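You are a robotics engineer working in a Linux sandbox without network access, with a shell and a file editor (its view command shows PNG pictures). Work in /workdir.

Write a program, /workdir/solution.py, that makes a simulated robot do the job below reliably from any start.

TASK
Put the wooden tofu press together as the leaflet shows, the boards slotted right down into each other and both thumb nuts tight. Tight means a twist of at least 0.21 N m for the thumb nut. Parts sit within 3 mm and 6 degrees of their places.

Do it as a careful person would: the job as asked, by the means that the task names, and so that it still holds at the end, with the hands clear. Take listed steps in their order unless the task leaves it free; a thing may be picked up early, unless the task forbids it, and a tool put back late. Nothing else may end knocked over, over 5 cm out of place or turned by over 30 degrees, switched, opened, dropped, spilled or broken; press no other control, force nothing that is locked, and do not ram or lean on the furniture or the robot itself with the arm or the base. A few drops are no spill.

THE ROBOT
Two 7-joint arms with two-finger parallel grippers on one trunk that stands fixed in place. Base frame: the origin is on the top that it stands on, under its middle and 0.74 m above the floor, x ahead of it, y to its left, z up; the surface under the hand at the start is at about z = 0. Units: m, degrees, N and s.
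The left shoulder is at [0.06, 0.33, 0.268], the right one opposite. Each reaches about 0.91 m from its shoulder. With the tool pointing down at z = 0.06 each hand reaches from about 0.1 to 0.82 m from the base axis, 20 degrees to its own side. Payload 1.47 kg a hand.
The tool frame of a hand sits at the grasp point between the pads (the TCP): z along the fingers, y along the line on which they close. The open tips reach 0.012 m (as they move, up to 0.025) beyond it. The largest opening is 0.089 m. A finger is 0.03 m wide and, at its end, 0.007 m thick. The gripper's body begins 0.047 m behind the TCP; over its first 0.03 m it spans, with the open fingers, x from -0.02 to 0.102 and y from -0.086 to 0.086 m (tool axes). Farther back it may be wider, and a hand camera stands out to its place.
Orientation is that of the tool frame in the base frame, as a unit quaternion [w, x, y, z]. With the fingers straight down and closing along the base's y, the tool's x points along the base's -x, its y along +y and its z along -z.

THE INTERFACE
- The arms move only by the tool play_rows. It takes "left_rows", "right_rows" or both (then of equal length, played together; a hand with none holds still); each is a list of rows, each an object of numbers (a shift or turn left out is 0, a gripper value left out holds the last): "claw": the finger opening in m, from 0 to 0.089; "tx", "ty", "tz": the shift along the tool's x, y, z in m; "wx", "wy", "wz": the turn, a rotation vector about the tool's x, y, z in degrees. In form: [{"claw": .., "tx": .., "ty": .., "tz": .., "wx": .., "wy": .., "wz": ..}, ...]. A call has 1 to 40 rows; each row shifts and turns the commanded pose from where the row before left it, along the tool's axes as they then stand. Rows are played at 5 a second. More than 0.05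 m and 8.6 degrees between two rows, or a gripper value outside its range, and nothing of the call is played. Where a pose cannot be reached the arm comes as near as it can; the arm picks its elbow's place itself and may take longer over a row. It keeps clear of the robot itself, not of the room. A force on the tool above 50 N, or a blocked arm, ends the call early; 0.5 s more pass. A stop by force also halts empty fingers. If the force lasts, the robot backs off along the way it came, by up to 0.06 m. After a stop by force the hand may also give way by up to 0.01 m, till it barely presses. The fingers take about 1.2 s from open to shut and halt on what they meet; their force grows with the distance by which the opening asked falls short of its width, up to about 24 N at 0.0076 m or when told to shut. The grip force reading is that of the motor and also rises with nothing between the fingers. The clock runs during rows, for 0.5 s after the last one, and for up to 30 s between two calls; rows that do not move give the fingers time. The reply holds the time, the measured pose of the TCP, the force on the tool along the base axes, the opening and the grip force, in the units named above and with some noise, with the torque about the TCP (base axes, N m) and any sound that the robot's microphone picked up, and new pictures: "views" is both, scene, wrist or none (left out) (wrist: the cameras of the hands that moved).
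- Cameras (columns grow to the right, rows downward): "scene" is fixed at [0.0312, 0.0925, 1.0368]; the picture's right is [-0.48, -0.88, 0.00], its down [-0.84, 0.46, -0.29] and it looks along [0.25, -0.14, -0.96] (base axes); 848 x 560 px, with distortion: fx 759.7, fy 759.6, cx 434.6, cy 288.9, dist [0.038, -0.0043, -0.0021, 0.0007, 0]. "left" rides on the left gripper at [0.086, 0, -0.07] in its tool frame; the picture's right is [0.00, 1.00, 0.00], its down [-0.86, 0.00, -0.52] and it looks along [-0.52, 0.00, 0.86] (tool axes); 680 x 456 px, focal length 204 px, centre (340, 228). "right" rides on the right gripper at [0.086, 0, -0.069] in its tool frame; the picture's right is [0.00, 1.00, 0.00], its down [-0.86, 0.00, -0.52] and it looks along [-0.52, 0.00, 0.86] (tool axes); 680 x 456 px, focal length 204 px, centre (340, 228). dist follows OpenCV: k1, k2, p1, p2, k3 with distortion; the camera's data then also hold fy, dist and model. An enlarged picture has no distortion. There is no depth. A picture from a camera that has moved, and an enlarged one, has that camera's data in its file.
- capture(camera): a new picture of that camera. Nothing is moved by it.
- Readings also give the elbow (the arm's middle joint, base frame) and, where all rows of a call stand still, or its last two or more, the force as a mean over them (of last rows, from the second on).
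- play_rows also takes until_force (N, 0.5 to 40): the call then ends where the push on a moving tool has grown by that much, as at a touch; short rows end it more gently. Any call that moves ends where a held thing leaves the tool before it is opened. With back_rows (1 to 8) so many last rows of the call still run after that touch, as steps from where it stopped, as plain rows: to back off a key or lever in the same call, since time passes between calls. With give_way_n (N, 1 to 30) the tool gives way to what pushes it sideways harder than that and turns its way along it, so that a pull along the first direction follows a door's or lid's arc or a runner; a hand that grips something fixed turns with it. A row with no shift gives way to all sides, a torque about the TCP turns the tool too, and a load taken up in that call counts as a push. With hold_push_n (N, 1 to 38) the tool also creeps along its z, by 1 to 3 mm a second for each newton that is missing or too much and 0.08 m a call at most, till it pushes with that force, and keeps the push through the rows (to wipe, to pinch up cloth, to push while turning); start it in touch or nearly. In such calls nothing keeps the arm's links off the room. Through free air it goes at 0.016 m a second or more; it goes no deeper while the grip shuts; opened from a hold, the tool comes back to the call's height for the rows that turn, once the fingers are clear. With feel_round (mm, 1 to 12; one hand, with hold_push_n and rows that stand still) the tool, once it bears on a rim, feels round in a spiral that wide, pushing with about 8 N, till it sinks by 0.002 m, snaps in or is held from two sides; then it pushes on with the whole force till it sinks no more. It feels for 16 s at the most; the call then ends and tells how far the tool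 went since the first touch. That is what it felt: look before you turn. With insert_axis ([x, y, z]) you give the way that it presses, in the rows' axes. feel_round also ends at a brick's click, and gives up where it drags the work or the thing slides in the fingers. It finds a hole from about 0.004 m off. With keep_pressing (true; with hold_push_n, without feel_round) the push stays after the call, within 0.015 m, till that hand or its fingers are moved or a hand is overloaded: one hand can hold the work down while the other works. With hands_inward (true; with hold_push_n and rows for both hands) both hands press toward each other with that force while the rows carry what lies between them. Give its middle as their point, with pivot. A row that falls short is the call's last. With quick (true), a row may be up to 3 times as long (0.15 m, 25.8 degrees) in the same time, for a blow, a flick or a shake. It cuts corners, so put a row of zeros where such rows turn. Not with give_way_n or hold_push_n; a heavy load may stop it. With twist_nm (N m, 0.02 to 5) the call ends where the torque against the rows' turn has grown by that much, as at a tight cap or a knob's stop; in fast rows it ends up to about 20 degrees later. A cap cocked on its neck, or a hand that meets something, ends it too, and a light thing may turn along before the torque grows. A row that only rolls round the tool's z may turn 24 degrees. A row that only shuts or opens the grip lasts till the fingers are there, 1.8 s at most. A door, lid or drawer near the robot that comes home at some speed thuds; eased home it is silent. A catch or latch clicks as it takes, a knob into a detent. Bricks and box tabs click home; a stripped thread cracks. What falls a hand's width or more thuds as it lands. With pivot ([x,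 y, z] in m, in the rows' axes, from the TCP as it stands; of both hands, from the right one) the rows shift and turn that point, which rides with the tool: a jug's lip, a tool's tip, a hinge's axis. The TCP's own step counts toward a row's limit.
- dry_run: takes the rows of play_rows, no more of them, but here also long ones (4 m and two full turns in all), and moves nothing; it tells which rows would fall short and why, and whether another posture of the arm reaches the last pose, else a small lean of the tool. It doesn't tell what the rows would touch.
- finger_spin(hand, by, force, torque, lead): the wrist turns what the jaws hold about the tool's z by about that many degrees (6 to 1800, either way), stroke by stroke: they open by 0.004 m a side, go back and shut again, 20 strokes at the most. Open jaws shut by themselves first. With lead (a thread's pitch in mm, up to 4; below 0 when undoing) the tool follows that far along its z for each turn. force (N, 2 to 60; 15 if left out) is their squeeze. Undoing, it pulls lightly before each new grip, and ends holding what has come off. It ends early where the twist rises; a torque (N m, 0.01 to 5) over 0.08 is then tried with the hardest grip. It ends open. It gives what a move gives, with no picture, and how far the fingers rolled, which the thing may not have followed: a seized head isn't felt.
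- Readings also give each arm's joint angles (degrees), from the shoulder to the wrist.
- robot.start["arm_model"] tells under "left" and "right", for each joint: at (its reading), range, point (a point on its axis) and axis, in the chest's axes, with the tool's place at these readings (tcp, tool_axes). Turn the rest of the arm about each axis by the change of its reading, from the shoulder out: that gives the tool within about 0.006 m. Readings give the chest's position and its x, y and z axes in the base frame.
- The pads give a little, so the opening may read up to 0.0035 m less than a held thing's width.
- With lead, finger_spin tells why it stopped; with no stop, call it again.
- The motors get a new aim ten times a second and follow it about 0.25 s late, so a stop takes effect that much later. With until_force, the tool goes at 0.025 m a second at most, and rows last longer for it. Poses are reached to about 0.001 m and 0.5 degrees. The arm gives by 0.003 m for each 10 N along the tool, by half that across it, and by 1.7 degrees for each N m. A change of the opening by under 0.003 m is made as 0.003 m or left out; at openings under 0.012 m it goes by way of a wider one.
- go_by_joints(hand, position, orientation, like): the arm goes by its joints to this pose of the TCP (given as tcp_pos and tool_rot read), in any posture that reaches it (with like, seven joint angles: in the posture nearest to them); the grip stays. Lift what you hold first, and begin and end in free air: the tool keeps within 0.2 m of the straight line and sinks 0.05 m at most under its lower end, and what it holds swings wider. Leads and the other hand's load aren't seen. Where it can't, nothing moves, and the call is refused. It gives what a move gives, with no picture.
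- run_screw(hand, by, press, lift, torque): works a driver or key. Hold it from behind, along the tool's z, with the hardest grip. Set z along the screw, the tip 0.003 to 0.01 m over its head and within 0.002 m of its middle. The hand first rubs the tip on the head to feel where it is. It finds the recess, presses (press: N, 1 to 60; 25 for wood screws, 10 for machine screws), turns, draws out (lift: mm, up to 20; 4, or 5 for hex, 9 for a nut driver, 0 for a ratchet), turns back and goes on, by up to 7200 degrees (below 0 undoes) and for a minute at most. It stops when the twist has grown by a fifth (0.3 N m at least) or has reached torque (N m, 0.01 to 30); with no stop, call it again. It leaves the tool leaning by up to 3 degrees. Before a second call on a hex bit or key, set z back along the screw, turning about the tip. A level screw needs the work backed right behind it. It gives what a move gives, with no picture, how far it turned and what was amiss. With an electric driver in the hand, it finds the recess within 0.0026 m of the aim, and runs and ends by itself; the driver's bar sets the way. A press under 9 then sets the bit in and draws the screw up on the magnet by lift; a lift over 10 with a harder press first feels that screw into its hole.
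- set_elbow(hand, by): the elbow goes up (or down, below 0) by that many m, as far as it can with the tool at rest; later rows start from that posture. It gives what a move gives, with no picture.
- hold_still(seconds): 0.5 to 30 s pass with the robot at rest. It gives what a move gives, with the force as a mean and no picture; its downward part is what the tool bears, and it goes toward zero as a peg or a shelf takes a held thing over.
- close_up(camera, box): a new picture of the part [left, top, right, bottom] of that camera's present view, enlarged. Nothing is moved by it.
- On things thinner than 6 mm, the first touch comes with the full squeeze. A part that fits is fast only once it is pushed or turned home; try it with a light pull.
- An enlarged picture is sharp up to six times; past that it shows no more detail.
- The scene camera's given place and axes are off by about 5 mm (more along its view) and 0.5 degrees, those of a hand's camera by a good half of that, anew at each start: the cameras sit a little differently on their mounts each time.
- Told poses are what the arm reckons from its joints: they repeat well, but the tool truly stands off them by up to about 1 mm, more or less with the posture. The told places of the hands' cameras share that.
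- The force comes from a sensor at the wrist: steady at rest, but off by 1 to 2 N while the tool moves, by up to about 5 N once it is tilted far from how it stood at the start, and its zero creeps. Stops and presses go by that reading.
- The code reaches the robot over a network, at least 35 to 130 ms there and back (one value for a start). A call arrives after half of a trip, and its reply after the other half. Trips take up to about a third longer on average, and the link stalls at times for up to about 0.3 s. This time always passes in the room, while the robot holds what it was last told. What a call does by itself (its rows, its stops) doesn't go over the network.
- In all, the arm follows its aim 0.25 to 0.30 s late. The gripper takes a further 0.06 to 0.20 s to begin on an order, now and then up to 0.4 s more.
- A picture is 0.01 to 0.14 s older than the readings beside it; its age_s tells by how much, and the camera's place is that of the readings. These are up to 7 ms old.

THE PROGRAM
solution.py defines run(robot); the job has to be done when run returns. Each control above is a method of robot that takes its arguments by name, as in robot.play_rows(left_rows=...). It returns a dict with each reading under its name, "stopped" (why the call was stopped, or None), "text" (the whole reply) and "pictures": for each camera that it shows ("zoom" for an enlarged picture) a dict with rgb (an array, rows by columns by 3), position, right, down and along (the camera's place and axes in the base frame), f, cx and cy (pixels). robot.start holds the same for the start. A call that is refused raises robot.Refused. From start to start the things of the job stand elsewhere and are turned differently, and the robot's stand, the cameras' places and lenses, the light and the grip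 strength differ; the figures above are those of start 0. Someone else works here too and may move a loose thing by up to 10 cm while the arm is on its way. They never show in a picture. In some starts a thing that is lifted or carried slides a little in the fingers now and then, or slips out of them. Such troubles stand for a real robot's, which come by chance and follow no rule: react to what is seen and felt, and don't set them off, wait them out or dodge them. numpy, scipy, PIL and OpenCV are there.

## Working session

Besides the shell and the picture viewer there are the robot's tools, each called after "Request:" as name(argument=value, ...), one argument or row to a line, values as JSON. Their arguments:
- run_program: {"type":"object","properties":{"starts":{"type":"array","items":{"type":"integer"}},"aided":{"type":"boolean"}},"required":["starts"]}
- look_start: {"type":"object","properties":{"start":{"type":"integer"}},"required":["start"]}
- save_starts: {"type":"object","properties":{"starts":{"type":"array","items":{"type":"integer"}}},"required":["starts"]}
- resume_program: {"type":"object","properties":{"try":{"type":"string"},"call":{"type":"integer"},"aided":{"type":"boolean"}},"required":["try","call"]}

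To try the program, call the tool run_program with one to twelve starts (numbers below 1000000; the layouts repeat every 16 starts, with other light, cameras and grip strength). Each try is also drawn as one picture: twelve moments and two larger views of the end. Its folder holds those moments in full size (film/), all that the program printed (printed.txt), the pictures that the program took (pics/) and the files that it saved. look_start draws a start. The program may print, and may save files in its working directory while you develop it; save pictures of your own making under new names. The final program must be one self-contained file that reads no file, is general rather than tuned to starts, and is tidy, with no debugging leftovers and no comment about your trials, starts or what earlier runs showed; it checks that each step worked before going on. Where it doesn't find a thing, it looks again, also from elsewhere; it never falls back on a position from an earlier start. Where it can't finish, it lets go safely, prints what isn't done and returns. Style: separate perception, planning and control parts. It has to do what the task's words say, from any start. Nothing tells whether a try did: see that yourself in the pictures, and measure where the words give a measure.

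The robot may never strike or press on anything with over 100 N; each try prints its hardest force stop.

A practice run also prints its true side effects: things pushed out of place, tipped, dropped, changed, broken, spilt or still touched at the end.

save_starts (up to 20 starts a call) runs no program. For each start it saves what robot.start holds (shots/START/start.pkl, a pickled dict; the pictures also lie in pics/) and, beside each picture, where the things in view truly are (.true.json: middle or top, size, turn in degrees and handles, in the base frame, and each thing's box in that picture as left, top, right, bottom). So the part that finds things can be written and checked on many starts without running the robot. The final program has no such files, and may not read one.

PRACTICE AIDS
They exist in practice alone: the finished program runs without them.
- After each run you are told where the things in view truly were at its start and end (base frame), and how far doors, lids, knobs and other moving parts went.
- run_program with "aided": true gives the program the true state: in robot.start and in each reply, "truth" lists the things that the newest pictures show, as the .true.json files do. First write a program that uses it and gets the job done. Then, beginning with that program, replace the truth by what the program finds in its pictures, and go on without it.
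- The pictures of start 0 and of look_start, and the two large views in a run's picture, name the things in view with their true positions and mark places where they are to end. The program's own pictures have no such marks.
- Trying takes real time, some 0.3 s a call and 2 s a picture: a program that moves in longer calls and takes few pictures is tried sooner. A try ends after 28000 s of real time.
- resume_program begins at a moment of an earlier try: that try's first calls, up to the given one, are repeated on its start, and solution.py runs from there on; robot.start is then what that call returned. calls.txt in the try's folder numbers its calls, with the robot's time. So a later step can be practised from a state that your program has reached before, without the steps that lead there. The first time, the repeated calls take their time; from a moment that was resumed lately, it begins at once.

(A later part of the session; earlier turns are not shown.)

```bash
cd /workdir; cat src/38_* src/40_* src/42_*
```

```text
@dataclass(eq=False)
class Thing:
    kind: Kind
    pose: np.ndarray
    examined: bool = False    # its pose comes from a close look


@dataclass
class World:
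    """What is known of the work place."""
    walls: Shape
    clutter: Shape                                  # things of no known shape
    base: Thing = None
    loose: list = field(default_factory=list)       # parts that wait to be built in
    built: list = field(default_factory=list)       # parts on the base, with poses in its frame
    standing: list = field(default_factory=list)    # the racks and the leaflet
    guessed: bool = True                            # nothing has been seen yet

    @classmethod
    def unseen(cls, free_ys):
        """Before the first look, the whole table may be taken; the room is as wide as the given places show."""
        clutter = Shape()
        clutter.block((-0.2, -1, 0), (0.7, 1, 0.14))
        clutter.block((0.47, -1, 0), (0.7, 1, 0.27))
        return cls(walls_shape(max(0.55, max(free_ys) + 0.15), min(-0.48, min(free_ys) - 0.15)), clutter)

    @property
    def steps_left(self):
        return STEPS[len(self.built):]

    def step_for(self, kind):
        return next(step for step in self.steps_left if step.kind is kind)

    def seat_of(self, step):
        return self.base.pose @ step.seat

    def loose_ones(self, kind):
        return [thing for thing in self.loose if thing.kind is kind]

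    def correct(self, thing, place):
        """Take in a close look; neighbours that have only been seen from afar will be off in the same way."""
        shift = (place - thing.pose)[:3, 3] * (1, 1, 0)
        for other in self.loose + self.standing:
            if not (thing.examined or other.examined) and distance(other.pose, place) < 0.1:
                other.pose = shifted(other.pose, shift)
        thing.pose, thing.examined = place, True

    def up_to(self, step):
        """The world as it will be when that step's turn has come."""
        steps = self.steps_left[:self.steps_left.index(step)]
        used = {earlier.kind for earlier in steps} - {step.kind}
        return replace(self, built=self.built + [Thing(step.kind, step.seat) for step in steps],
                       loose=[thing for thing in self.loose if thing.kind not in used])

    def built_solids(self):
        return [(thing.kind.shape, self.base.pose @ thing.pose) for thing in self.built]

    def seen_solids(self, without=None):
        """The things whose shapes are known, as (shape, pose) pairs."""
        things = [thing for thing in (self.base, *self.loose, *self.standing) if thing not in (None, without)]
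        return [(thing.kind.shape, thing.pose) for thing in things] + self.built_solids() + [(MAST, np.eye(4))]

    def solids(self, without=None):
        """All that the robot has to keep off, except the table."""
        return self.seen_solids(without) + [(self.clutter, np.eye(4)), (self.walls, np.eye(4))]


class Survey:
    """Takes stock of the table from far views: wide ones, and sharper ones of the work area."""

    LEAST_MERIT = 0.17

    def __init__(self, wide, sharp):
        for view in wide + sharp:
            view.colours = colours_of(view)
        self.wide, self.sharp, self.bare = wide, sharp, sharp

    def cover(self, things):
        self.wide, self.sharp = ([view.without(things) for view in views] for views in (self.wide, self.sharp))

    def best(self, options):
        """Of the (merit, things) options, the things of the best one, if that is good enough."""
        merit, things = max(options, key=lambda option: option[0], default=(0, []))
        things = things if merit > self.LEAST_MERIT else []
        self.cover([(thing.kind.shape, thing.pose) for thing in things])
        return things

    def base(self, built, before):
        """The base with what is built on it; in doubt, it has not been turned end for end."""
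        press = BASE.carrying([(thing.kind, thing.pose) for thing in built])
        press, options = replace(press, colour="wood" if built else "dark"), []
        for score, place in likely_places(press, self.sharp, TABLE_AREA, 3):
            for way in ways_round(place, 2 if built else 1):
                fit = fit_from_afar(press, self.sharp, way)
                favour = 1.2 if built and fit.pose[:3, 0] @ before.pose[:3, 0] > 0 else 1.0
                options.append((favour * score * fit.support ** 2, [Thing(press, fit.pose)]))
        return next((Thing(BASE, self.aligned(press, thing.pose)) for thing in self.best(options)), None)

    def aligned(self, kind, place):
        """Shift the cameras till they agree on a thing's place; gives that place, midway between their own."""
        fits = [fit_from_afar(kind, [view], place) for view in self.bare]
        if min(fit.support for fit in fits) < 0.5:
            return place
        middle = np.mean([fit.pose[:3, 3] for fit in fits], 0)
        for fit, sharp, bare in zip(fits, self.sharp, self.bare):
            sharp.frame = bare.frame = shifted(bare.frame, middle - fit.pose[:3, 3])
        return pose(middle, place[:3, :3])

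    def rack(self, board, wanted):
        """A board's rack, followed by the boards in it."""
        rack, options = RACKS[board], []
        loads = [slots for count in range(wanted + 1) for slots in itertools.combinations(RACK_SLOTS, count)]
        for score, place in likely_places(rack, self.sharp, TABLE_AREA, 3):
            fits = [(fit_from_afar(rack.carrying([(board, slot) for slot in slots]), self.sharp, place), slots)
                    for slots in loads]
            fit, slots = max(fits, key=lambda pair: pair[0].evidence)
            things = [Thing(rack, fit.pose)] + [Thing(board, fit.pose @ slot) for slot in slots]
            options.append((score * fit.support ** 2, things))
        return self.best(options)

    def leaflet(self, base):
        area = Area((0.4, base.pose[1, 3] - 0.3), (0.7, base.pose[1, 3] + 0.3))
        return self.best([(merit, [Thing(LEAFLET, fit.pose)]) for merit, fit in find(LEAFLET, self.wide, area)])

    def parts(self, kind, wanted):
        found = find(kind, self.sharp, TABLE_AREA, count=2 + 3 * wanted if kind.round else 3)
        things = []
        for merit, fit in found:
            if len(things) < wanted and all(distance(fit.pose, thing.pose) > kind.footprint[1] / 2
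                                            for thing in things):
                things += self.best([(merit, [Thing(kind, fit.pose)])])
        return things

    def strays(self, world, kind, wanted, guesses, hints):
        """Look for parts of that kind in any pose, where one is missing or does not look level."""
        racks = [thing.pose for thing in world.standing if thing.kind is RACKS.get(kind)]
        guesses = guesses + [rack @ slot @ lean for rack in racks for slot in RACK_SLOTS for lean in SLOT_LEANS]
        things = world.loose_ones(kind)
        for thing in things + [None] * (wanted - len(things)):
            known, level = world.seen_solids(thing), Fit(pose())
            if thing:
                level = fit_part(self.bare, kind, thing.pose, [2 * MM, 2 * MM, MM, 0, 0, DEG], None, known)
            if level.quality < 0.7:
                fit = find_stray(kind, self.bare, known, guesses + [level.pose] * bool(thing), hints)
                if fit.quality > 0.68 and fit.evidence > 1.3 * max(level.evidence, 0) + 30:
                    world.loose = [other for other in world.loose if other is not thing] + [Thing(kind, fit.pose)]

    def update(self, world, wanted, hints):
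        """Fill in the world, in which the wanted kinds should lie loose; tells whether the base was found.

        The first of them may have fallen, near one of the hinted places.
        """
        base, before = self.base(world.built, world.base), world.loose + world.standing
        if not base:
            return False
        world.base, world.standing, world.loose = base, self.leaflet(base), []
        for board, rack in RACKS.items():
            things = self.rack(board, wanted.count(board)) or [thing for thing in before if thing.kind is rack]
            world.standing += things[:1]
            world.loose += things[1:]
        for kind in (PLUNGER, BAR, PLATE, BUFFER, NUT):
            if kind in wanted:
                world.loose += self.parts(kind, wanted.count(kind))
        for kind in wanted[:1]:
            guesses = [thing.pose for thing in before if thing.kind is kind]
            guesses.append(world.seat_of(world.step_for(kind)))
            self.strays(world, kind, wanted.count(kind), guesses, hints + guesses)
        if world.guessed:
            ys = [thing.pose[1, 3] for thing in world.loose + world.standing + [base]]
            world.walls, world.guessed = walls_shape(max(0.55, max(ys) + 0.2), min(-0.48, min(ys) - 0.2)), False
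        world.clutter = find_clutter([view.without(world.seen_solids(), grow=15 * MM) for view in self.wide])
        return True


def fit_part(views, kind, guess, sigma, pivot, blockers):
    """Like fit_edges; a round part's turn is left alone, except that a nut's lobes are tried at three turns."""
    sigma = [*sigma[:5], 7 * DEG * (kind is NUT) if kind.round else sigma[5]]
    fits = [fit_edges(views, kind.shape, guess @ flat(0, 0, turn * DEG), sigma, pivot, blockers)
            for turn in ((-15, 0, 15) if kind is NUT else (0,))]
    return max(fits, key=lambda fit: fit.support)


def sight_loose(hand, world, thing, doubt):
    """A close look at a part that should rest near its known place; it has tipped only if that fits clearly better."""
    kind, place, blockers = thing.kind, thing.pose, [hand.blocker] + world.seen_solids(thing)
    views = [hand.look_at(apply(place, kind.corners), 2 * doubt + 4 * MM)]
    pivot = pose(apply(place, kind.middle))
    fit = fit_part(views, kind, place, [doubt, doubt, 1 * MM, 0, 0, doubt / 0.12], pivot, blockers)
    if fit.quality > 0.85:
        return fit
    tipped = fit_edges(views, kind.shape, place, doubt / np.array([1, 1, 1.5, 0.07, 0.07, 0.12]), pivot, blockers)
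    possible = apply(tipped.pose, kind.corners)[:, 2].min() > -2 * MM
    return tipped if possible and tipped.quality > fit.quality + 0.12 else fit


def sight_held(hand, world, views, held, doubt):
    """Where the hand's part is, near a pose in the tool's frame; it can slide between the pads, hardly across them."""
    kind = hand.load.kind
    sigma = [max(doubt, 1.5 * MM), 0.4 * MM, doubt, 0.3 * DEG, doubt / (0.03 if kind.round else 0.08),
             10 * DEG * (kind is NUT) if kind.round else 0.3 * DEG]
    pinch = hand.tool @ pose((0, 0, tip_reach(hand.load.width) - 0.01))
    return fit_edges(views, kind.shape, hand.tool @ held, sigma, pinch, [hand.blocker] + world.seen_solids())


def sight_base(hand, world, views, blockers, doubt):
    sigma = [doubt, doubt, 1 * MM, 0.1 * DEG, 0.1 * DEG, doubt / 0.17]
    return fit_edges(views, BASE.shape, world.base.pose, sigma, None,
                     [*blockers, *hand.blockers, *world.built_solids()])


def sight_seated(hand, world, views, kind, place):
    """How a part that has been let go sits near its place."""
    sigma = [1.2 * MM, 1.2 * MM, 2.5 * MM, 1 * DEG, 1 * DEG, 1 * DEG]
    return fit_part(views, kind, place, sigma, None, [hand.blocker] + world.seen_solids())
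# =============================================================================
# Planning
# =============================================================================


class Arm:
    """The kinematics of one arm. Postures come in batches, one to a row."""

    TURN_WEIGHT = 0.3    # metres that count as much as a radian
    ELBOW_SEEDS = [(0, -0.3), *itertools.product((-1.7, -1.2, -0.7, -0.3, 0.3, 0.7, 1.2, 1.7), (-0.7, 0.4))]

    def __init__(self, model, chest):
        self.low, self.high = np.radians(model["range"]).T
        self.points = apply(chest, model["point"])
        self.axes = unit(model["axis"]) @ chest[:3, :3].T
        self.tool = chest @ pose(model["tcp"], squared_up(np.transpose(model["tool_axes"])))
        self.tool, self.points, self.axes, _ = (part[0] for part in self.forward(-np.radians([model["at"]])))
        self.shoulder = self.points[0]
        self.side = np.sign(self.shoulder[1])
        self.ball_centres = self.shoulder + LINK_BALLS[:, :3] * (1, -self.side, 1)

    def forward(self, postures):
        """The tool's poses, the joints' points and axes, and how each link has moved from the zero posture."""
        count = len(postures)
        turns = Rotation.from_rotvec((postures[..., None] * self.axes).reshape(-1, 3))
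        turns = turns.as_matrix().reshape(count, 7, 3, 3)
        links = np.tile(np.eye(4), (count, 8, 1, 1))
        points, axes = np.empty((2, count, 7, 3))
        for joint, (point, axis) in enumerate(zip(self.points, self.axes)):
            before, after = links[:, joint], links[:, joint + 1]
            points[:, joint] = before[:, :3, :3] @ point + before[:, :3, 3]
            axes[:, joint] = before[:, :3, :3] @ axis
            after[:, :3, :3] = before[:, :3, :3] @ turns[:, joint]
            after[:, :3, 3] = points[:, joint] - after[:, :3, :3] @ point
        return links[:, 7] @ self.tool, points, axes, links

    def toward(self, postures, goal, damping):
        """The smallest joint moves that take the tool to the goal, and how far off it is now."""
        tools, points, axes, _ = self.forward(postures)
        slopes = np.concatenate([np.cross(axes, tools[:, None, :3, 3] - points), axes * self.TURN_WEIGHT], 2)
        turns = Rotation.from_matrix(goal[:3, :3] @ tools[:, :3, :3].mT).as_rotvec()
        errors = np.c_[goal[:3, 3] - tools[:, :3, 3], self.TURN_WEIGHT * turns]
        moves = (slopes @ np.linalg.solve(slopes.mT @ slopes + damping * np.eye(6), errors[..., None]))[..., 0]
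        return moves / np.maximum(1, np.abs(moves).max(1, keepdims=True) / 0.4), np.linalg.norm(errors, axis=1)

    def solve(self, goal):
        """A variety of postures that put the tool at the goal."""
        way = goal[:3, 3] - 0.2 * goal[:3, 2] - self.shoulder
        bearing = np.arctan2(way[1], way[0]) * self.axes[0, 2]
        postures = np.array([(wrapped(bearing + swing), pitch, -swing, 2.0, 0.0, 1.2, roll)
                             for swing, pitch in self.ELBOW_SEEDS for roll in (-2.2, 0, 2.2)])
        for _ in range(30):
            moves, errors = self.toward(postures, goal, 3e-4)
            postures = np.clip(postures + moves, self.low + 0.1, self.high - 0.1)
        postures = postures[errors < MM]
        return postures[np.unique(np.rint(postures / 0.25), axis=0, return_index=True)[1]]

    def follow(self, postures, goals):
        """The postures that the arm takes as its tool is led through the goals, and which keep up."""
        track, keeps_up = [], np.ones(len(postures), bool)
        for goal in goals:
            for _ in range(4):
                moves, errors = self.toward(postures, goal, 1e-5)
                postures = postures + moves
            keeps_up &= errors < MM
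            track.append(postures)
        return np.stack(track, 1), keeps_up

    def slack(self, postures):
        """How far the joint nearest to its end is from it."""
        return np.minimum(postures - self.low, self.high - postures).min(-1)

    def balls(self, postures):
        """The link balls (x, y, z, radius) in each posture, and the tool's poses."""
        tools, _, _, links = self.forward(postures)
        frames = links[:, BALL_LINKS]
        centres = (frames[..., :3, :3] @ self.ball_centres[..., None])[..., 0] + frames[..., :3, 3]
        return np.concatenate([centres, np.broadcast_to(LINK_BALLS[:, 3:], (*centres.shape[:2], 1))], 2), tools

    def all_balls(self, posture):
        """Balls round the whole arm and its hand."""
        balls, tools = self.balls(posture[None])
        return np.r_[balls[0], np.c_[apply(tools[0], HAND_BALLS[:, :3]), HAND_BALLS[:, 3]]]

    def apart(self, first, second):
        """How far any part of the arm is from itself in two postures."""
        return np.linalg.norm(self.all_balls(first) - self.all_balls(second), axis=1).max()
def ball_gaps(first, second):
    """For each of a batch of sets of balls, the least gap to the balls of a second set."""
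    a, b = first[..., :3], second[..., :3]
    squares = (a ** 2).sum(-1)[..., None] + (b ** 2).sum(-1)[..., None, :] - 2 * a @ b.mT
    return (np.sqrt(np.maximum(squares, 0)) - first[..., 3:] - second[..., None, :, 3]).min((-1, -2))


def as_balls(points):
    return np.concatenate([points, np.zeros_like(points[..., :1])], -1)


def hand_points(opening, spacing):
    return gripper_shape(round(opening, 3), True).skin(spacing)


def shortfall(have, wanted):
    """A cost that rises from zero to one as a margin shrinks to nothing."""
    return np.clip(1 - have / wanted, 0, None) ** 2
```

```bash
cd /workdir; cat src/44_* src/46_*
```

```text
FINGER_SLACK = 14 * MM     # how much wider than the part the fingers come and go
CARRY_LEVEL = 0.18         # the height of a part's foot between its places
PICK_LIFT = 15 * MM        # a part first goes straight up by this much
PICK_HOVER = 60 * MM       # and from there back along the tool, to where the hand has its first close look
PLACE_HOVER = 22 * MM      # how far above its first touch a part is lined up
STEEPEST = 60 * DEG        # the most that a tool leans at a part's place
HANDOVER_PLACE = (0.3, 0, 0.3)
STROKE = 90 * DEG          # how far the wrist turns a nut at one go
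PARKED = np.radians([80, -5, -80, 45, 0, 130, 0])    # upright, with the shoulder's bulge turned to the back
LOOKOUTS = PARKED + np.radians([[0, 0, 0, 0, 0, 0, 0], [0, 0, 22, 0, 0, 0, 0], [0, 0, 0, 25, 0, -15, 0]])


@dataclass(frozen=True, eq=False)
class Grasp:
    """A part between the fingers; with no width, shut finger tips rest on it."""
    kind: Kind
    width: float
    held: np.ndarray    # the part's pose in the tool's frame
    cost: float = 0.0

    @property
    def opening(self):
        return self.width + FINGER_SLACK if self.width else 0.0

    @property
    def sideways(self):
        """Whether the fingers are on the part's top and foot."""
        return abs(self.held[1, 2]) > 0.7

    def tool_at(self, part):
        return part @ inverse(self.held)


@dataclass
class Way:
    """Tool poses: those that lead in from free air, and those at the goal, where room is tight."""
    aloft: list
    tight: list
    loaded: bool = True    # the part goes along the way too


@dataclass
class Reach:
    """The posture from which an arm goes in to a part's pose."""
    cost: float
    posture: np.ndarray
    part: np.ndarray


@dataclass
class Transfer:
    """How one arm takes a thing or, with a shift, slides it over the table."""
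    cost: float
    arm: Arm
    thing: Thing
    grasp: Grasp
    pick: Reach
    shift: np.ndarray = None


def leaning_tool(lean, width, x, tip_level):
    """The tool from above that pinches at that x, with the lowest edge of its tips at that level."""
    tool = DOWN @ pose(turn=(0, lean, 0))
    downhill = -np.sign(tool[2, 0])
    pinch_x = min(abs(lean) / (30 * DEG), 1) * 8 * MM if width else FINGER_HALF_WIDTH
    pinch, lowest = (apply(tool, (downhill * out, 0, tip_reach(width))) for out in (pinch_x, FINGER_HALF_WIDTH))
    return shifted(tool, (x - pinch[0], 0, tip_level - lowest[2]))


@functools.cache
def grasps(kind, holds=()):
    """The ways to grip a part by these holds or by all of its own, the plainest first."""
    options = []
    for hold in holds or kind.holds:
        leans = np.arange(-hold.lean, hold.lean + 1e-6, 10 * DEG if kind.round else 5 * DEG)
        shifts = np.arange(hold.span[0], hold.span[1] + 1e-6, 5 * MM)
        for lean, shift, shallow in itertools.product(leans, np.union1d(-shifts, shifts), (False, True)):
            tool = leaning_tool(lean, hold.width, shift, hold.tip_level + 2.5 * MM * shallow)
            unseen = shift < -kind.footprint[0] / 2    # all of the part lies behind the fingers, as the camera sees it
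            cost = hold.cost + abs(lean) / (50 * DEG) + (abs(shift) - hold.span[0]) / 0.06 + 3 * unseen + 2 * shallow
            options.append(Grasp(kind, hold.width, inverse(tool) @ hold.rest, cost))
    return sorted(options, key=lambda grasp: grasp.cost)


def touches(thing):
    """The ways to set the shut finger tips on a thing's top, at or near its middle."""
    middle, skin = apply(thing.pose, thing.kind.middle), apply(thing.pose, thing.kind.shape.skin(5 * MM))
    top = skin[np.linalg.norm((skin - middle)[:, :2], axis=1) < 10 * MM, 2].max()
    for lean, x, yaw in itertools.product((0, -15, 15, -30, 30), (0, -8 * MM, 8 * MM), range(0, 360, 45)):
        tool = flat(*middle[:2], yaw * DEG) @ leaning_tool(lean * DEG, 0.0, x, top)
        yield Grasp(thing.kind, 0.0, inverse(tool) @ thing.pose, abs(lean) / 50 + abs(x) / 0.02)


def aloft(tool, grasp):
    return raised(tool, max(CARRY_LEVEL - (tool @ grasp.held)[2, 3], 0.02))


def pick_way(source, grasp):
    grip = grasp.tool_at(source)
    lifted = shifted(grip, PICK_LIFT * unit(Z_AXIS - grip[2, 1] * grip[:3, 1]))
    hover = lifted @ pose((0, 0, -PICK_HOVER))
    return Way([aloft(hover, grasp), hover, lifted], [grip])


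def look_way(source, grasp):
    top, hover, _ = pick_way(source, grasp).aloft
    return Way([top, hover], [hover], loaded=False)


def handover_way(source, grasp):
    return replace(pick_way(source, grasp), loaded=False)


def slide_way(source, grasp, shift):
    way = pick_way(source, grasp)
    return Way(way.aloft, [shifted(way.tight[0], share * shift) for share in np.linspace(0, 1, 5)])


def place_way(target, grasp, step):
    hover = raised(grasp.tool_at(target), step.gates[0] + PLACE_HOVER)
    rolls = np.linspace(0, 1.25 * STROKE, 6) if step.screwed else [0.0]
    return Way([aloft(hover, grasp), hover], [grasp.tool_at(target @ flat(0, 0, -roll)) for roll in rolls])


def filled_in(poses, step):
    """The poses with more between them."""
    filled = [poses[0]]
    for start, end in zip(poses, poses[1:]):
        filled += [between(start, end, share) for share in np.linspace(0, 1, int(distance(start, end) / step) + 2)[1:]]
    return filled


def cheapest(options):
    return min(filter(None, options), key=lambda option: option.cost, default=None)


class Planner:
    """Finds grasps, postures and routes that keep clear of the world and of the robot itself."""

    def __init__(self, arms, world):
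        self.arms, self.world = arms, world
        self.feet = np.vstack([FOOT_BALLS + (*arm.shoulder[:2], 0, 0) for arm in arms])
        self.tried = []    # tool poses that have been gone for; a second try prefers another

    @staticmethod
    def strain(arm, postures):
        """The cost of postures that are twisted, near a joint's end, or straight at the wrist."""
        twist = np.clip(np.abs(postures[..., [2, 4, 6]]) - (0.3, 0.5, 1.6), 0, None) @ (0.3, 0.15, 0.08)
        return twist + shortfall(arm.slack(postures), 20 * DEG) + shortfall(np.abs(postures[..., 5]), 20 * DEG)

    def other(self, arm):
        return self.arms[1 - self.arms.index(arm)]

    def gaps(self, arm, postures, other, room, points):
        """For each posture, the least gap of the links to anything and of the hand to the arm and the other's balls."""
        balls, tools = arm.balls(postures)
        moving, hand = balls[:, BALL_LINKS >= 2], as_balls(placed_all(tools, points))
        return np.min([room.gaps(moving[..., :3], moving[..., 3]).min(1), (moving[..., 2] - moving[..., 3]).min(1),
                       ball_gaps(moving, other), ball_gaps(balls[:, BALL_LINKS >= 5], balls[:, BALL_LINKS <= 2]),
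                       ball_gaps(hand, np.r_[other, self.feet]), ball_gaps(hand, balls[:, BALL_LINKS <= 3])], 0)

    def tracks(self, arm, postures, poses, room, opening, other_posture, margin):
        """What it costs to lead the tool through the poses from each posture, and the postures at the end."""
        track, keeps_up = arm.follow(postures, filled_in(poses, 0.05))
        other = self.other(arm).balls(other_posture[None])[0][0]
        gaps = self.gaps(arm, track.reshape(-1, 7), other, room, hand_points(opening, 0.025))
        gaps = gaps.reshape(track.shape[:2]).min(1)
        costs = self.strain(arm, track).max(1) + 1.5 * shortfall(gaps, 0.04)
        costs[~keeps_up | (gaps < margin) | (arm.slack(track).min(1) < 4 * DEG)] = np.inf
        return costs, track[:, -1]

    def posture_for(self, arm, way, room, opening, other_posture=PARKED):
        """The cost and the best posture from which the arm can lead its tool along the way."""
        poses = (way.aloft + way.tight)[::-1]
        postures = arm.solve(poses[0])
        if not len(postures):
            return np.inf, None
        costs, ends = self.tracks(arm, postures, poses, room, opening, other_posture, 6 * MM)
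        return costs.min(), ends[costs.argmin()]

    @staticmethod
    def crowding(way, grasp, room, margin=1.5 * MM):
        """The cost of a way for the hand and its part; infinite where either comes within the margin of something."""
        if way.tight[0][2, 2] > -np.cos(STEEPEST):
            return np.inf
        points = hand_points(grasp.opening, 5 * MM)
        points = points[points[:, 2] > -0.135]
        near_tips = points[:, 2] > tip_reach(grasp.opening) - 0.025
        gaps = room.gaps(placed_all(way.tight, points), far=0.012)
        if gaps.min() < margin or apply(way.tight[0], points)[:, 2].min() < margin - MM:
            return np.inf
        hand = room.gaps(placed_all(filled_in(way.aloft, 0.03), hand_points(grasp.opening, 8 * MM)), far=0.012).min()
        parts = [tool @ grasp.held for tool in filled_in(way.aloft, 0.015) + way.tight]
        part = room.gaps(placed_all(parts, grasp.kind.shape.skin(8 * MM))).min(1)
        if hand < margin or way.loaded and part.min() < min(margin, part[-len(way.tight)] - MM):
            return np.inf
        return 3 * shortfall(min((gaps + 7 * MM * near_tips).min(), hand), 0.011)

    def ways_in(self, grasp, places, room, make_way, margin=1.5 * MM):
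        """For each of the part's poses, (the way's cost, that pose, the way), the cheapest first."""
        options = []
        for part in places:
            way = make_way(part, grasp)
            tries = sum(np.abs(offset(tool, way.tight[0]) / np.repeat([12 * MM, 12 * DEG], 3)).max() < 1
                        for tool in self.tried)
            options.append((self.crowding(way, grasp, room, margin) + tries, part, way))
        return sorted(options, key=lambda option: option[0])

    def reach(self, arm, grasp, options, room, other_posture=PARKED):
        """The cheapest of the ways in for one arm, if it has one."""
        best = None
        for crowding, part, way in options:
            if crowding + 0.05 >= (best.cost if best else np.inf):
                break
            cost, posture = self.posture_for(arm, way, room, grasp.opening, other_posture)
            cost += crowding + max(0.0, -arm.side * part[1, 3])
            if cost < (best.cost if best else np.inf):
                best = Reach(cost, posture, part)
        return best

    def placing(self, arm, grasp, step, target):
        """How the arm sets down the part that it holds, if it can."""
        if not step.accepts(grasp.held):
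            return None
        room, make_way = Room(self.world.solids()), functools.partial(place_way, step=step)
        options = self.ways_in(grasp, ways_round(target, step.kind.turns), room, make_way, 0.0)
        return self.reach(arm, grasp, options, room)

    def transfer(self, thing, step, target):
        """The best way to take the thing from where it is to the target."""
        room, best = Room(self.world.solids(thing)), None
        sources, targets = (ways_round(place, thing.kind.turns) for place in (thing.pose, target))
        for grasp in grasps(thing.kind, step.holds):
            bound = best.cost - grasp.cost - 0.1 if best else np.inf
            if bound < 0.15:
                break
            picks = self.ways_in(grasp, sources, room, pick_way)
            if picks[0][0] >= bound:
                continue
            places = self.ways_in(grasp, targets, room, functools.partial(place_way, step=step))
            for arm in self.arms if picks[0][0] + places[0][0] < bound else []:
                pick = self.reach(arm, grasp, picks, room)
                place = pick and self.reach(arm, grasp, places, room)
                if place:
                    best = cheapest([best, Transfer(grasp.cost + pick.cost + place.cost, arm, thing, grasp, pick)])
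        return best

    def picks(self, thing, source, holds=(), most=np.inf, make_way=pick_way):
        """Ways to take the thing up from a source, by grasps that cost that much at most, the plainest first."""
        room = Room(self.world.solids(thing))
        for grasp in itertools.takewhile(lambda grasp: grasp.cost < most, grasps(thing.kind, holds)):
            options = self.ways_in(grasp, ways_round(source, thing.kind.turns), room, make_way)
            for arm in self.arms:
                pick = self.reach(arm, grasp, options, room)
                if pick:
                    yield Transfer(grasp.cost + pick.cost, arm, thing, grasp, pick)

    def closer_look(self, thing):
        """A way to take the thing that is only known to be free as far as the first close look."""
        return cheapest(itertools.islice(self.picks(thing, thing.pose, make_way=look_way), 12))

    def still_free(self, transfer, way, posture, other_posture):
        """Whether an arm that has come near a thing can go on along the way, now that this is known exactly."""
        room, grasp = Room(self.world.solids(transfer.thing)), transfer.grasp
        poses = way.aloft[1:] + way.tight
        costs, _ = self.tracks(transfer.arm, posture[None], poses, room, grasp.opening, other_posture, 4.5 * MM)
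        return np.isfinite(costs[0] + self.crowding(way, grasp, room, 0.0))

    def taking_over(self, arm, grasp, posture):
        """How the other arm takes the part that this one holds out in that posture, if it can."""
        tool, taker = arm.forward(posture[None])[0][0], self.other(arm)
        thing, best = Thing(grasp.kind, tool @ grasp.held), None
        room = Room(self.world.solids() + [(gripper_shape(round(grasp.opening, 3), True), tool)])
        for other in grasps(grasp.kind, grasp.kind.holds[:1]):
            if other.held[2, 2] < -np.cos(DEG):
                options = self.ways_in(other, ways_round(thing.pose, 2), room, handover_way, 8 * MM)
                pick = self.reach(taker, other, options, room, posture)
                best = cheapest([best, pick and Transfer(other.cost + pick.cost, taker, thing, other, pick)])
        return best

    def holding_out(self, arm, grasp):
        """The posture in which the arm offers a part that it holds sideways; the two tools will meet in a V."""
        tools = [pose(HANDOVER_PLACE, (-arm.side * 45 * DEG, 0, 0)) @ way for way in ways_round(DOWN, 2)]
        tool = max(tools, key=lambda tool: (tool @ grasp.held)[2, 2])
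        way = Way([tool, tool @ pose((0, 0, -PICK_HOVER))], [tool])
        cost, posture = self.posture_for(arm, way, Room(self.world.solids()), grasp.opening)
        return posture if np.isfinite(cost) and self.taking_over(arm, grasp, posture) else None

    def sideways_pick(self, thing):
        """The way to take up a thing that lies on its side, so that the other hand can take it over."""
        picks = self.picks(thing, thing.pose, thing.kind.side_holds) if thing.kind.side_holds else ()
        return next((pick for pick in sorted(itertools.islice(picks, 60), key=lambda pick: pick.cost)
                     if self.holding_out(pick.arm, pick.grasp) is not None), None)

    def room_to_slide(self, thing, shift):
        """The cost of taking the thing up after it has been slid by that shift; infinite if something is in the way."""
        sweep = apply(thing.pose, thing.kind.shape.skin(8 * MM)) + np.linspace(0, shift, 9)[:, None]
        gaps = np.minimum(Room(self.world.solids(thing)).gaps(sweep).min(1), ball_gaps(as_balls(sweep), self.feet))
        free = gaps.min() > min(3 * MM, gaps[0] - MM)
        holds = thing.kind.holds + thing.kind.side_holds
        pick = free and next(self.picks(thing, shifted(thing.pose, shift), holds, 0.3), None)
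        return pick.cost + 8 * np.linalg.norm(shift) if pick else np.inf

    def slide(self, thing):
        """How a flat thing that no grasp gets at is slid to where there is room."""
        if thing.kind.soft or apply(thing.pose, thing.kind.corners)[:, 2].max() > 0.04:    # it would cling, or tip
            return None
        shifts = [length * way for length in (0.04, 0.07, 0.11) for way in circle(12)]
        room, costs = Room(self.world.solids(thing)), np.array([self.room_to_slide(thing, shift) for shift in shifts])
        for shift in [shifts[i] for i in np.argsort(costs)[:5] if np.isfinite(costs[i])]:
            best = None
            for grasp, arm in itertools.product(touches(thing), self.arms):
                options = self.ways_in(grasp, [thing.pose], room, functools.partial(slide_way, shift=shift), 5 * MM)
                reach = self.reach(arm, grasp, options, room)
                best = cheapest([best, reach and Transfer(grasp.cost + reach.cost, arm, thing, grasp, reach, shift)])
            if best:
                return best
        return None

    def free_places(self, kind, target):
        """Free places on the table for a part of that kind, the handiest for the target first."""
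        spots = np.mgrid[0.15:0.46:0.025, -0.55:0.5:0.025, 0.005:0.006].reshape(3, -1).T
        needed = kind.footprint[0] / 2 + 0.02
        room = Room(self.world.solids()).gaps(spots, far=needed + 0.04) - needed
        bearings = spots[:, :2] - np.where(spots[:, 1:2] > 0, *(arm.shoulder[:2] for arm in self.arms))
        stretch = np.linalg.norm(bearings, axis=1)
        costs = np.abs(stretch - 0.33) + 0.3 * np.linalg.norm(spots - target[:3, 3], axis=1) - 3 * room
        costs[(room < 0) | (stretch < 0.2)] = np.inf
        for _ in range(6):
            if np.isinf(costs.min()):
                return
            spot, bearing = spots[costs.argmin()], np.arctan2(*bearings[costs.argmin()][::-1])
            costs[np.linalg.norm(spots - spot, axis=1) < 0.07] = np.inf
            for yaw in [bearing] if kind.round else bearing + np.array([0, 90, 45, -45]) * DEG:
                yield flat(*spot[:2], yaw)

    def route(self, arm, start, goal, other_posture, points):
        """Postures to pass through on a free way between two postures, if there is one.

        The points cover the hand and its load, in the tool's frame.
        """
        room, other = Room(self.world.solids()), self.other(arm).all_balls(other_posture)

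        def gaps(postures):
            hand = placed_all(arm.forward(postures)[0], points)
            return np.min([self.gaps(arm, postures, other, room, points), room.gaps(hand).min(1),
                           hand[..., 2].min(1) - 0.13], 0)

        @functools.cache
        def free(i, j):
            span = np.abs(nodes[j] - nodes[i]).max()
            shares = np.linspace(0, 1, int(span / (4 * DEG)) + 2)
            wanted = np.full(len(shares), 0.02)
            for node, way in ((i, shares * span), (j, (1 - shares) * span)):
                if node < 2:
                    wanted = np.minimum(wanted, ends[node] - 3 * MM + 0.015 * way)
            return (gaps(nodes[i] + np.outer(shares, nodes[j] - nodes[i])) > wanted).all()

        ends, detours = gaps(np.array([start, goal])), self.detours(arm, start, goal)
        nodes = np.r_[[start, goal], detours[gaps(detours) > 0.025]]
        lengths = np.linalg.norm((nodes[:, None] - nodes) * (1, 1, 1, 1, 0.5, 0.5, 0.2), axis=2) + 0.2
        for _ in range(500):
            previous, route = dijkstra(lengths, indices=1, return_predecessors=True)[1], [0]
            if previous[0] < 0:
                break
            while route[-1] != 1:
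                route.append(previous[route[-1]])
            blocked = next((leg for leg in zip(route, route[1:]) if not free(*sorted(leg))), None)
            if not blocked:
                return list(nodes[route[1:]])
            lengths[blocked], lengths[blocked[::-1]] = 0, 0
        return None

    @staticmethod
    def detours(arm, start, goal):
        """Postures that may help to get round something: higher up, further out, parked, and some near those."""
        detours = [PARKED, start, goal]
        for posture in (start, goal, (start + goal) / 2):
            tool = arm.forward(posture[None])[0][0]
            inward = unit((0.3, 0.1 * arm.side, tool[2, 3]) - tool[:3, 3])
            for shift in (0.08 * Z_AXIS, 0.18 * Z_AXIS, 0.08 * (inward + Z_AXIS), 0.16 * inward + 0.08 * Z_AXIS):
                track, keeps_up = arm.follow(posture[None], filled_in([tool, shifted(tool, shift)], 0.06))
                detours += [track[0, -1]] if keeps_up[0] else []
        detours = np.array([np.r_[detour[:6], end[6]] for detour in detours for end in (start, goal)])
        strays = np.repeat(detours, 2, 0) + np.random.default_rng(0).normal(0, 15 * DEG, (2 * len(detours), 7))
        detours = np.r_[detours, strays]
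        return detours[arm.slack(detours) > 4 * DEG]
class Chooser:
    """Decides which part is taken next, and how."""

    def __init__(self, planner):
        self.planner, self.world = planner, planner.world
        self.considered = set()

    def ahead(self, step):
        """A planner for the time when that step's turn has come."""
        return Planner(self.planner.arms, self.world.up_to(step))

    def stopovers(self, kind):
        """The free places from which a part of that kind can be taken to its seat when its turn comes."""
        step = self.world.step_for(kind)
        later, target = self.ahead(step), self.world.seat_of(step)
        return (place for place in self.planner.free_places(kind, target)
                if later.transfer(Thing(kind, place), step, target))

    def to_stopover(self, things):
        kind = things[0].kind
        transfers = (cheapest(self.planner.transfer(thing, Step(kind, None), place) for thing in things)
                     for place in self.stopovers(kind))
        return next(filter(None, transfers), None)

    def making_way(self):
        """The taking of a part that can be gripped now, but hardly once the press has grown beside it."""
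        for thing in self.world.loose:
            if thing not in self.considered and distance(thing.pose, self.world.base.pose) < 0.2:
                self.considered.add(thing)
                later, now = (len(list(itertools.islice(planner.picks(thing, thing.pose), 10)))
                              for planner in (self.ahead(self.world.step_for(thing.kind)), self.planner))
                if 2 * later < now:
                    return self.to_stopover([thing])
        return None

    def for_step(self, step):
        """The taking of a part for the step: straight, by a stopover, from hand to hand, or after a look or a slide."""
        planner, things = self.planner, self.world.loose_ones(step.kind)
        handy = [thing for thing in things if any(planner.picks(thing, thing.pose))]
        return (cheapest(planner.transfer(thing, step, self.world.seat_of(step)) for thing in handy)
                or (handy and self.to_stopover(handy))
                or cheapest(map(planner.sideways_pick, things))
                or cheapest(planner.closer_look(thing) for thing in things if not thing.examined)
                or cheapest(map(planner.slide, things)))

    def lodged(self, step):
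        """How to get at a part that has fallen into the step's place, or has been left in it, if there is one."""
        target = self.world.seat_of(step)
        for thing in self.world.loose_ones(step.kind):
            x, y, z = (thing.pose - target)[:3, 3]
            entered = z < step.gates[-1] + (3 * MM if step.screwed else -2 * MM)
            square = step.kind.round or abs(wrapped(yaw_of(thing.pose) - yaw_of(target), np.pi)) < 5 * DEG
            if entered and square and np.hypot(x, y) < 4 * MM and tilt_of(thing.pose) < 10 * DEG:
                rest = replace(self.world, loose=[other for other in self.world.loose if other is not thing])
                planner = Planner(self.planner.arms, rest)
                for grasp, arm in itertools.product(grasps(step.kind, step.holds), planner.arms):
                    reach = planner.placing(arm, grasp, step, target)
                    if reach:
                        return Transfer(reach.cost, arm, thing, grasp, replace(reach, part=raised(reach.part, z)))
        return None
```

```bash
cd /workdir; cat src/50_* src/52_*
```

```text
# =============================================================================
# Control
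# =============================================================================


class Setback(Exception):
    """Something did not work out; the text says what."""


class Misfit(Setback):
    """A close look has shown that a plan does not fit; nothing has been disturbed."""


class Hand:
    """One arm with its gripper and its camera."""

    SWING = 60 * DEG       # the most that a joint turns in one move by joints
    SHARPEST = 6.0         # the most useful enlargement

    def __init__(self, robot, name):
        self.robot, self.name = robot, name
        chest = pose(robot.start["chest position"], squared_up(np.transpose(robot.start["chest axes"])))
        self.arm = Arm(robot.start["arm_model"][name], chest)
        self.read(robot.start)
        picture = robot.start["pictures"][name]
        self.mount = self.told_mount = inverse(self.tool) @ told_frame(picture)
        self.wide = View(picture, self.camera)
        self.load = None     # the grasp in which it holds a part, as last seen
        self.taken = None    # that part's pose in the tool's frame as it was taken, or after it last slid

    def read(self, reply):
        w, *xyz = reply[f"{self.name}_tool_rot"]
        self.tool = pose(reply[f"{self.name}_tcp_pos"], Rotation.from_quat([*xyz, w]).as_matrix())
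        self.posture = np.radians(reply[f"{self.name}_joint angles"])
        self.opening = reply[f"{self.name}_gripper_width"]
        self.force = np.array(reply[f"{self.name}_force"])
        self.twist = -self.tool[:3, 2] @ reply[f"{self.name}_wrist_torque"]
        self.stopped = reply.get("stopped")
        return reply

    @property
    def camera(self):
        return self.tool @ self.mount

    @property
    def blocker(self):
        return gripper_shape(round(self.opening, 3)), self.tool

    @property
    def part(self):
        """The pose of the part that the hand holds."""
        return self.tool @ self.load.held

    @property
    def downward(self):
        """The way straight down, in the tool's axes."""
        return (-self.tool[2, :3]).tolist()

    @property
    def blockers(self):
        return [self.blocker] + ([(self.load.kind.shape, self.part)] if self.load else [])

    @property
    def outline(self):
        """Points all over the hand and its load, in the tool's frame."""
        points = hand_points(self.opening, 0.018)
        return np.r_[points, apply(self.load.held, self.load.kind.shape.skin(0.012))] if self.load else points

    def check_load(self):
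        if self.load and abs(self.opening - self.load.width) > 4 * MM:
            name, self.load = self.load.kind.name, None
            raise Setback(f"the {name} is not between the fingers")

    def play(self, rows, **options):
        return self.read(self.robot.play_rows(**{f"{self.name}_rows": rows}, **options))

    @staticmethod
    def rows_between(start, end, step):
        way = offset(start, end)
        count = int(max(np.linalg.norm(way[:3]) / step, np.linalg.norm(way[3:]) / (4 * DEG))) + 1
        shares = [np.r_[way[:3] @ pose(turn=way[3:] * k / count)[:3, :3], way[3:] / DEG] / count for k in range(count)]
        return [dict(zip(("tx", "ty", "tz", "wx", "wy", "wz"), share.tolist())) for share in shares]

    def play_all(self, rows, **options):
        """Play the rows and a still one; tells whether nothing stopped them."""
        rows = rows + [{}]
        for first in range(0, len(rows), 40):
            self.play(rows[first:first + 40], **options)
            if self.stopped:
                return False
        return True

    def move(self, *goals, step=0.02, **options):
        """Go straight from goal to goal, by that step a row; tells whether the tool got there."""
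        legs = zip((self.tool, *goals), goals)
        rows = [row for leg in legs for row in self.rows_between(*leg, step)]
        return self.play_all(rows, **options) and distance(self.tool, goals[-1]) < 5 * MM

    def go(self, *goals, step=0.02, **options):
        """Like move, where nothing should be in the way."""
        arrived = self.move(*goals, step=step, **options)
        if not (arrived or self.stopped) and distance(self.tool, goals[-1]) < 12 * MM:    # a push had bent the arm
            arrived = self.move(goals[-1], step=step, **options)
        self.check_load()
        if not arrived and distance(self.tool, goals[-1]) > 3 * MM:
            raise Setback(f"the {self.name} hand was stopped on its way")

    def rise(self):
        """Go straight up till the hand and its load are above everything."""
        lack = CARRY_LEVEL - apply(self.tool, self.outline)[:, 2].min()
        if lack > 5 * MM:
            self.move(raised(self.tool, lack), step=0.01)

    def ease_to(self, goal, **options):
        """Come down on the goal from just above, so that the arm's play lies along the vertical."""
        above = raised(goal, 4 * MM)
        rows = self.rows_between(self.tool, above, 0.012) + [{}] + self.rows_between(above, goal, 2.1 * MM)
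        return self.play_all(rows, **options)

    def set_opening(self, opening):
        self.play([{"claw": float(opening)}])

    def let_go(self, opening):
        self.set_opening(opening)
        self.load = None

    def swing(self, postures):
        """Go by the joints through the postures, as long as the arm keeps to them."""
        for goal in postures:
            pieces = int(np.abs(goal - self.posture).max() / self.SWING) + 1
            for posture in np.linspace(self.posture, goal, pieces + 1)[1:]:
                tool = self.arm.forward(posture[None])[0][0]
                *xyz, w = Rotation.from_matrix(tool[:3, :3]).as_quat().tolist()
                try:
                    self.read(self.robot.go_by_joints(hand=self.name, position=tool[:3, 3].tolist(),
                                                      orientation=[w, *xyz], like=np.degrees(posture).tolist()))
                except self.robot.Refused:
                    return
                if self.stopped or self.arm.apart(posture, self.posture) > 0.035:
                    return

    def roll(self, angle, first=(), **options):
        """Turn briskly about the tool's axis, after the rows given first; tells whether nothing stopped that."""
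        count = int(abs(angle) / (24 * DEG)) + 1
        return self.play_all([*first] + [{"wz": angle / DEG / count}] * count, **options)

    def feel_round(self, push):
        """Push straight down and feel for the way in."""
        self.play([{}] * 10, hold_push_n=push, feel_round=2, insert_axis=self.downward)

    def mean_twist(self, count):
        """The torque with which the tool turns something about its axis, as a mean of readings at rest."""
        twists = []
        for _ in range(count):
            self.play([{}])
            twists.append(self.twist)
        return np.mean(twists)

    def viewed(self, picture):
        """The picture as a view; its axes also tell the tool's turn more finely than the readings do."""
        self.tool = pose(self.tool[:3, 3], (told_frame(picture) @ inverse(self.told_mount))[:3, :3])
        return View(picture, self.camera)

    def glance(self):
        """The camera's whole view."""
        return self.viewed(self.robot.capture(camera=self.name)["pictures"][self.name])

    def look_at(self, points, margin=8 * MM):
        """An enlarged view of the points and of that much round them."""
        local = apply(inverse(self.camera), points)
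        depth = np.maximum(local[:, 2:], 0.03)
        size = self.wide.size
        low, high = (np.clip(bound(self.wide.centre + self.wide.focal * (local[:, :2] + sign * margin) / depth, 0),
                             0, size) for bound, sign in ((np.min, -1), (np.max, 1)))
        half = size / 2 * max(((high - low) / size).max(), 1 / self.SHARPEST)
        return self.viewed(self.close_up(np.clip((low + high) / 2, half, size - half), half))

    def close_up(self, middle, half):
        box = np.r_[middle - half, middle + half].round(1).tolist()
        return self.robot.close_up(camera=self.name, box=box)["pictures"]["zoom"]

    def scan(self):
        """The whole view, and a sharper one of the work area, pieced together from enlarged pictures."""
        wide = self.glance()
        half, tiles = wide.size // 8, []
        middle = np.clip(wide.project(np.array([0.295, -0.05, 0])), half * (3, 2), wide.size - half * (3, 2))
        for row, column in itertools.product((-1, 1), (-2, 0, 2)):
            centre = middle.astype(int) + half * (column, row)
            (left, top), (right, bottom), tile = centre - half, centre + half, self.close_up(centre, half)
            tiles.append({**tile, "rgb": tile["rgb"] * (wide.rgb[top:bottom, left:right].mean() / tile["rgb"].mean())})
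        rgb = np.vstack([np.hstack([tile["rgb"] for tile in row]) for row in (tiles[:3], tiles[3:])])
        return wide, self.viewed({**tiles[0], "rgb": rgb})

    def calibrate(self):
        """Find how the camera really sits, from how it sees the open fingers."""
        shape = open_fingers_shape()
        view = self.look_at(apply(self.tool, shape.samples[:, :3]), 12 * MM)
        fit = fit_edges([view], shape, self.tool, [3 * MM, 3 * MM, 5 * MM] + 3 * [0.6 * DEG], view.frame)
        self.mount = inverse(fit.pose) @ view.frame
        return fit
class Crew:
    """The two hands, what they know of the work place, and how they get about in it."""

    LOOKOUT_LEVEL = 0.42

    def __init__(self, robot):
        self.hands = [Hand(robot, name) for name in ("left", "right")]
        self.world = World.unseen([hand.tool[1, 3] for hand in self.hands])
        self.planner = Planner([hand.arm for hand in self.hands], self.world)

    @property
    def carrier(self):
        return next((hand for hand in self.hands if hand.load), None)

    def hand_of(self, arm):
        return next(hand for hand in self.hands if hand.arm is arm)

    def other(self, hand):
        return self.hands[1 - self.hands.index(hand)]

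    def wake(self):
        """Get to know the cameras, and lift the hands clear of the table, which has not been seen yet."""
        for hand in self.hands:
            hand.calibrate()
            hand.move(raised(hand.tool, max(0.0, self.LOOKOUT_LEVEL - hand.tool[2, 3])), step=0.04)

    def travel(self, hand, posture):
        """Go to the posture; if the arm insists on a slightly different one for the same pose, that will do."""
        goal = hand.arm.forward(posture[None])[0][0]
        for leeway in (0.035, 0.05, 0.07, 0.09):
            route = self.planner.route(hand.arm, hand.posture, posture, self.other(hand).posture, hand.outline)
            hand.swing(route or [])
            hand.check_load()
            if distance(hand.tool, goal) < 0.012 and hand.arm.apart(hand.posture, posture) < leeway:
                return
        raise Setback(f"the {hand.name} arm finds no free way")

    def park(self, hand, posture=PARKED):
        if hand.arm.apart(hand.posture, posture) > 0.035:
            hand.rise()
            self.travel(hand, posture)

    def park_both(self, posture=PARKED):
        """Park the hands as far as they get, the one that is further out first."""
        for hand in 2 * sorted(self.hands, key=lambda hand: -hand.arm.side * hand.tool[1, 3]):
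            try:
                self.park(hand, posture)
            except Setback as setback:
                print(f"While parking: {setback}.")

    def take_stock(self, lookout):
        """Look the whole table over for the base and for the parts that are still to be built in."""
        hints = [hand.tool for hand in self.hands if hand.tool[2, 3] < 0.45] + self.planner.tried[-2:]
        self.park_both(lookout)
        wanted = [step.kind for step in self.world.steps_left]
        if self.carrier:
            wanted.remove(self.carrier.load.kind)
        balls = np.vstack([hand.arm.balls(hand.posture[None])[0][0, BALL_LINKS <= 4] for hand in self.hands])
        scans = [[view.without(hand.blockers + [(MAST, np.eye(4))], balls) for view in hand.scan()]
                 for hand in self.hands]
        survey = Survey(*map(list, zip(*scans)))
        if not survey.update(self.world, wanted, hints):
            raise Setback("the base is not in sight")
```

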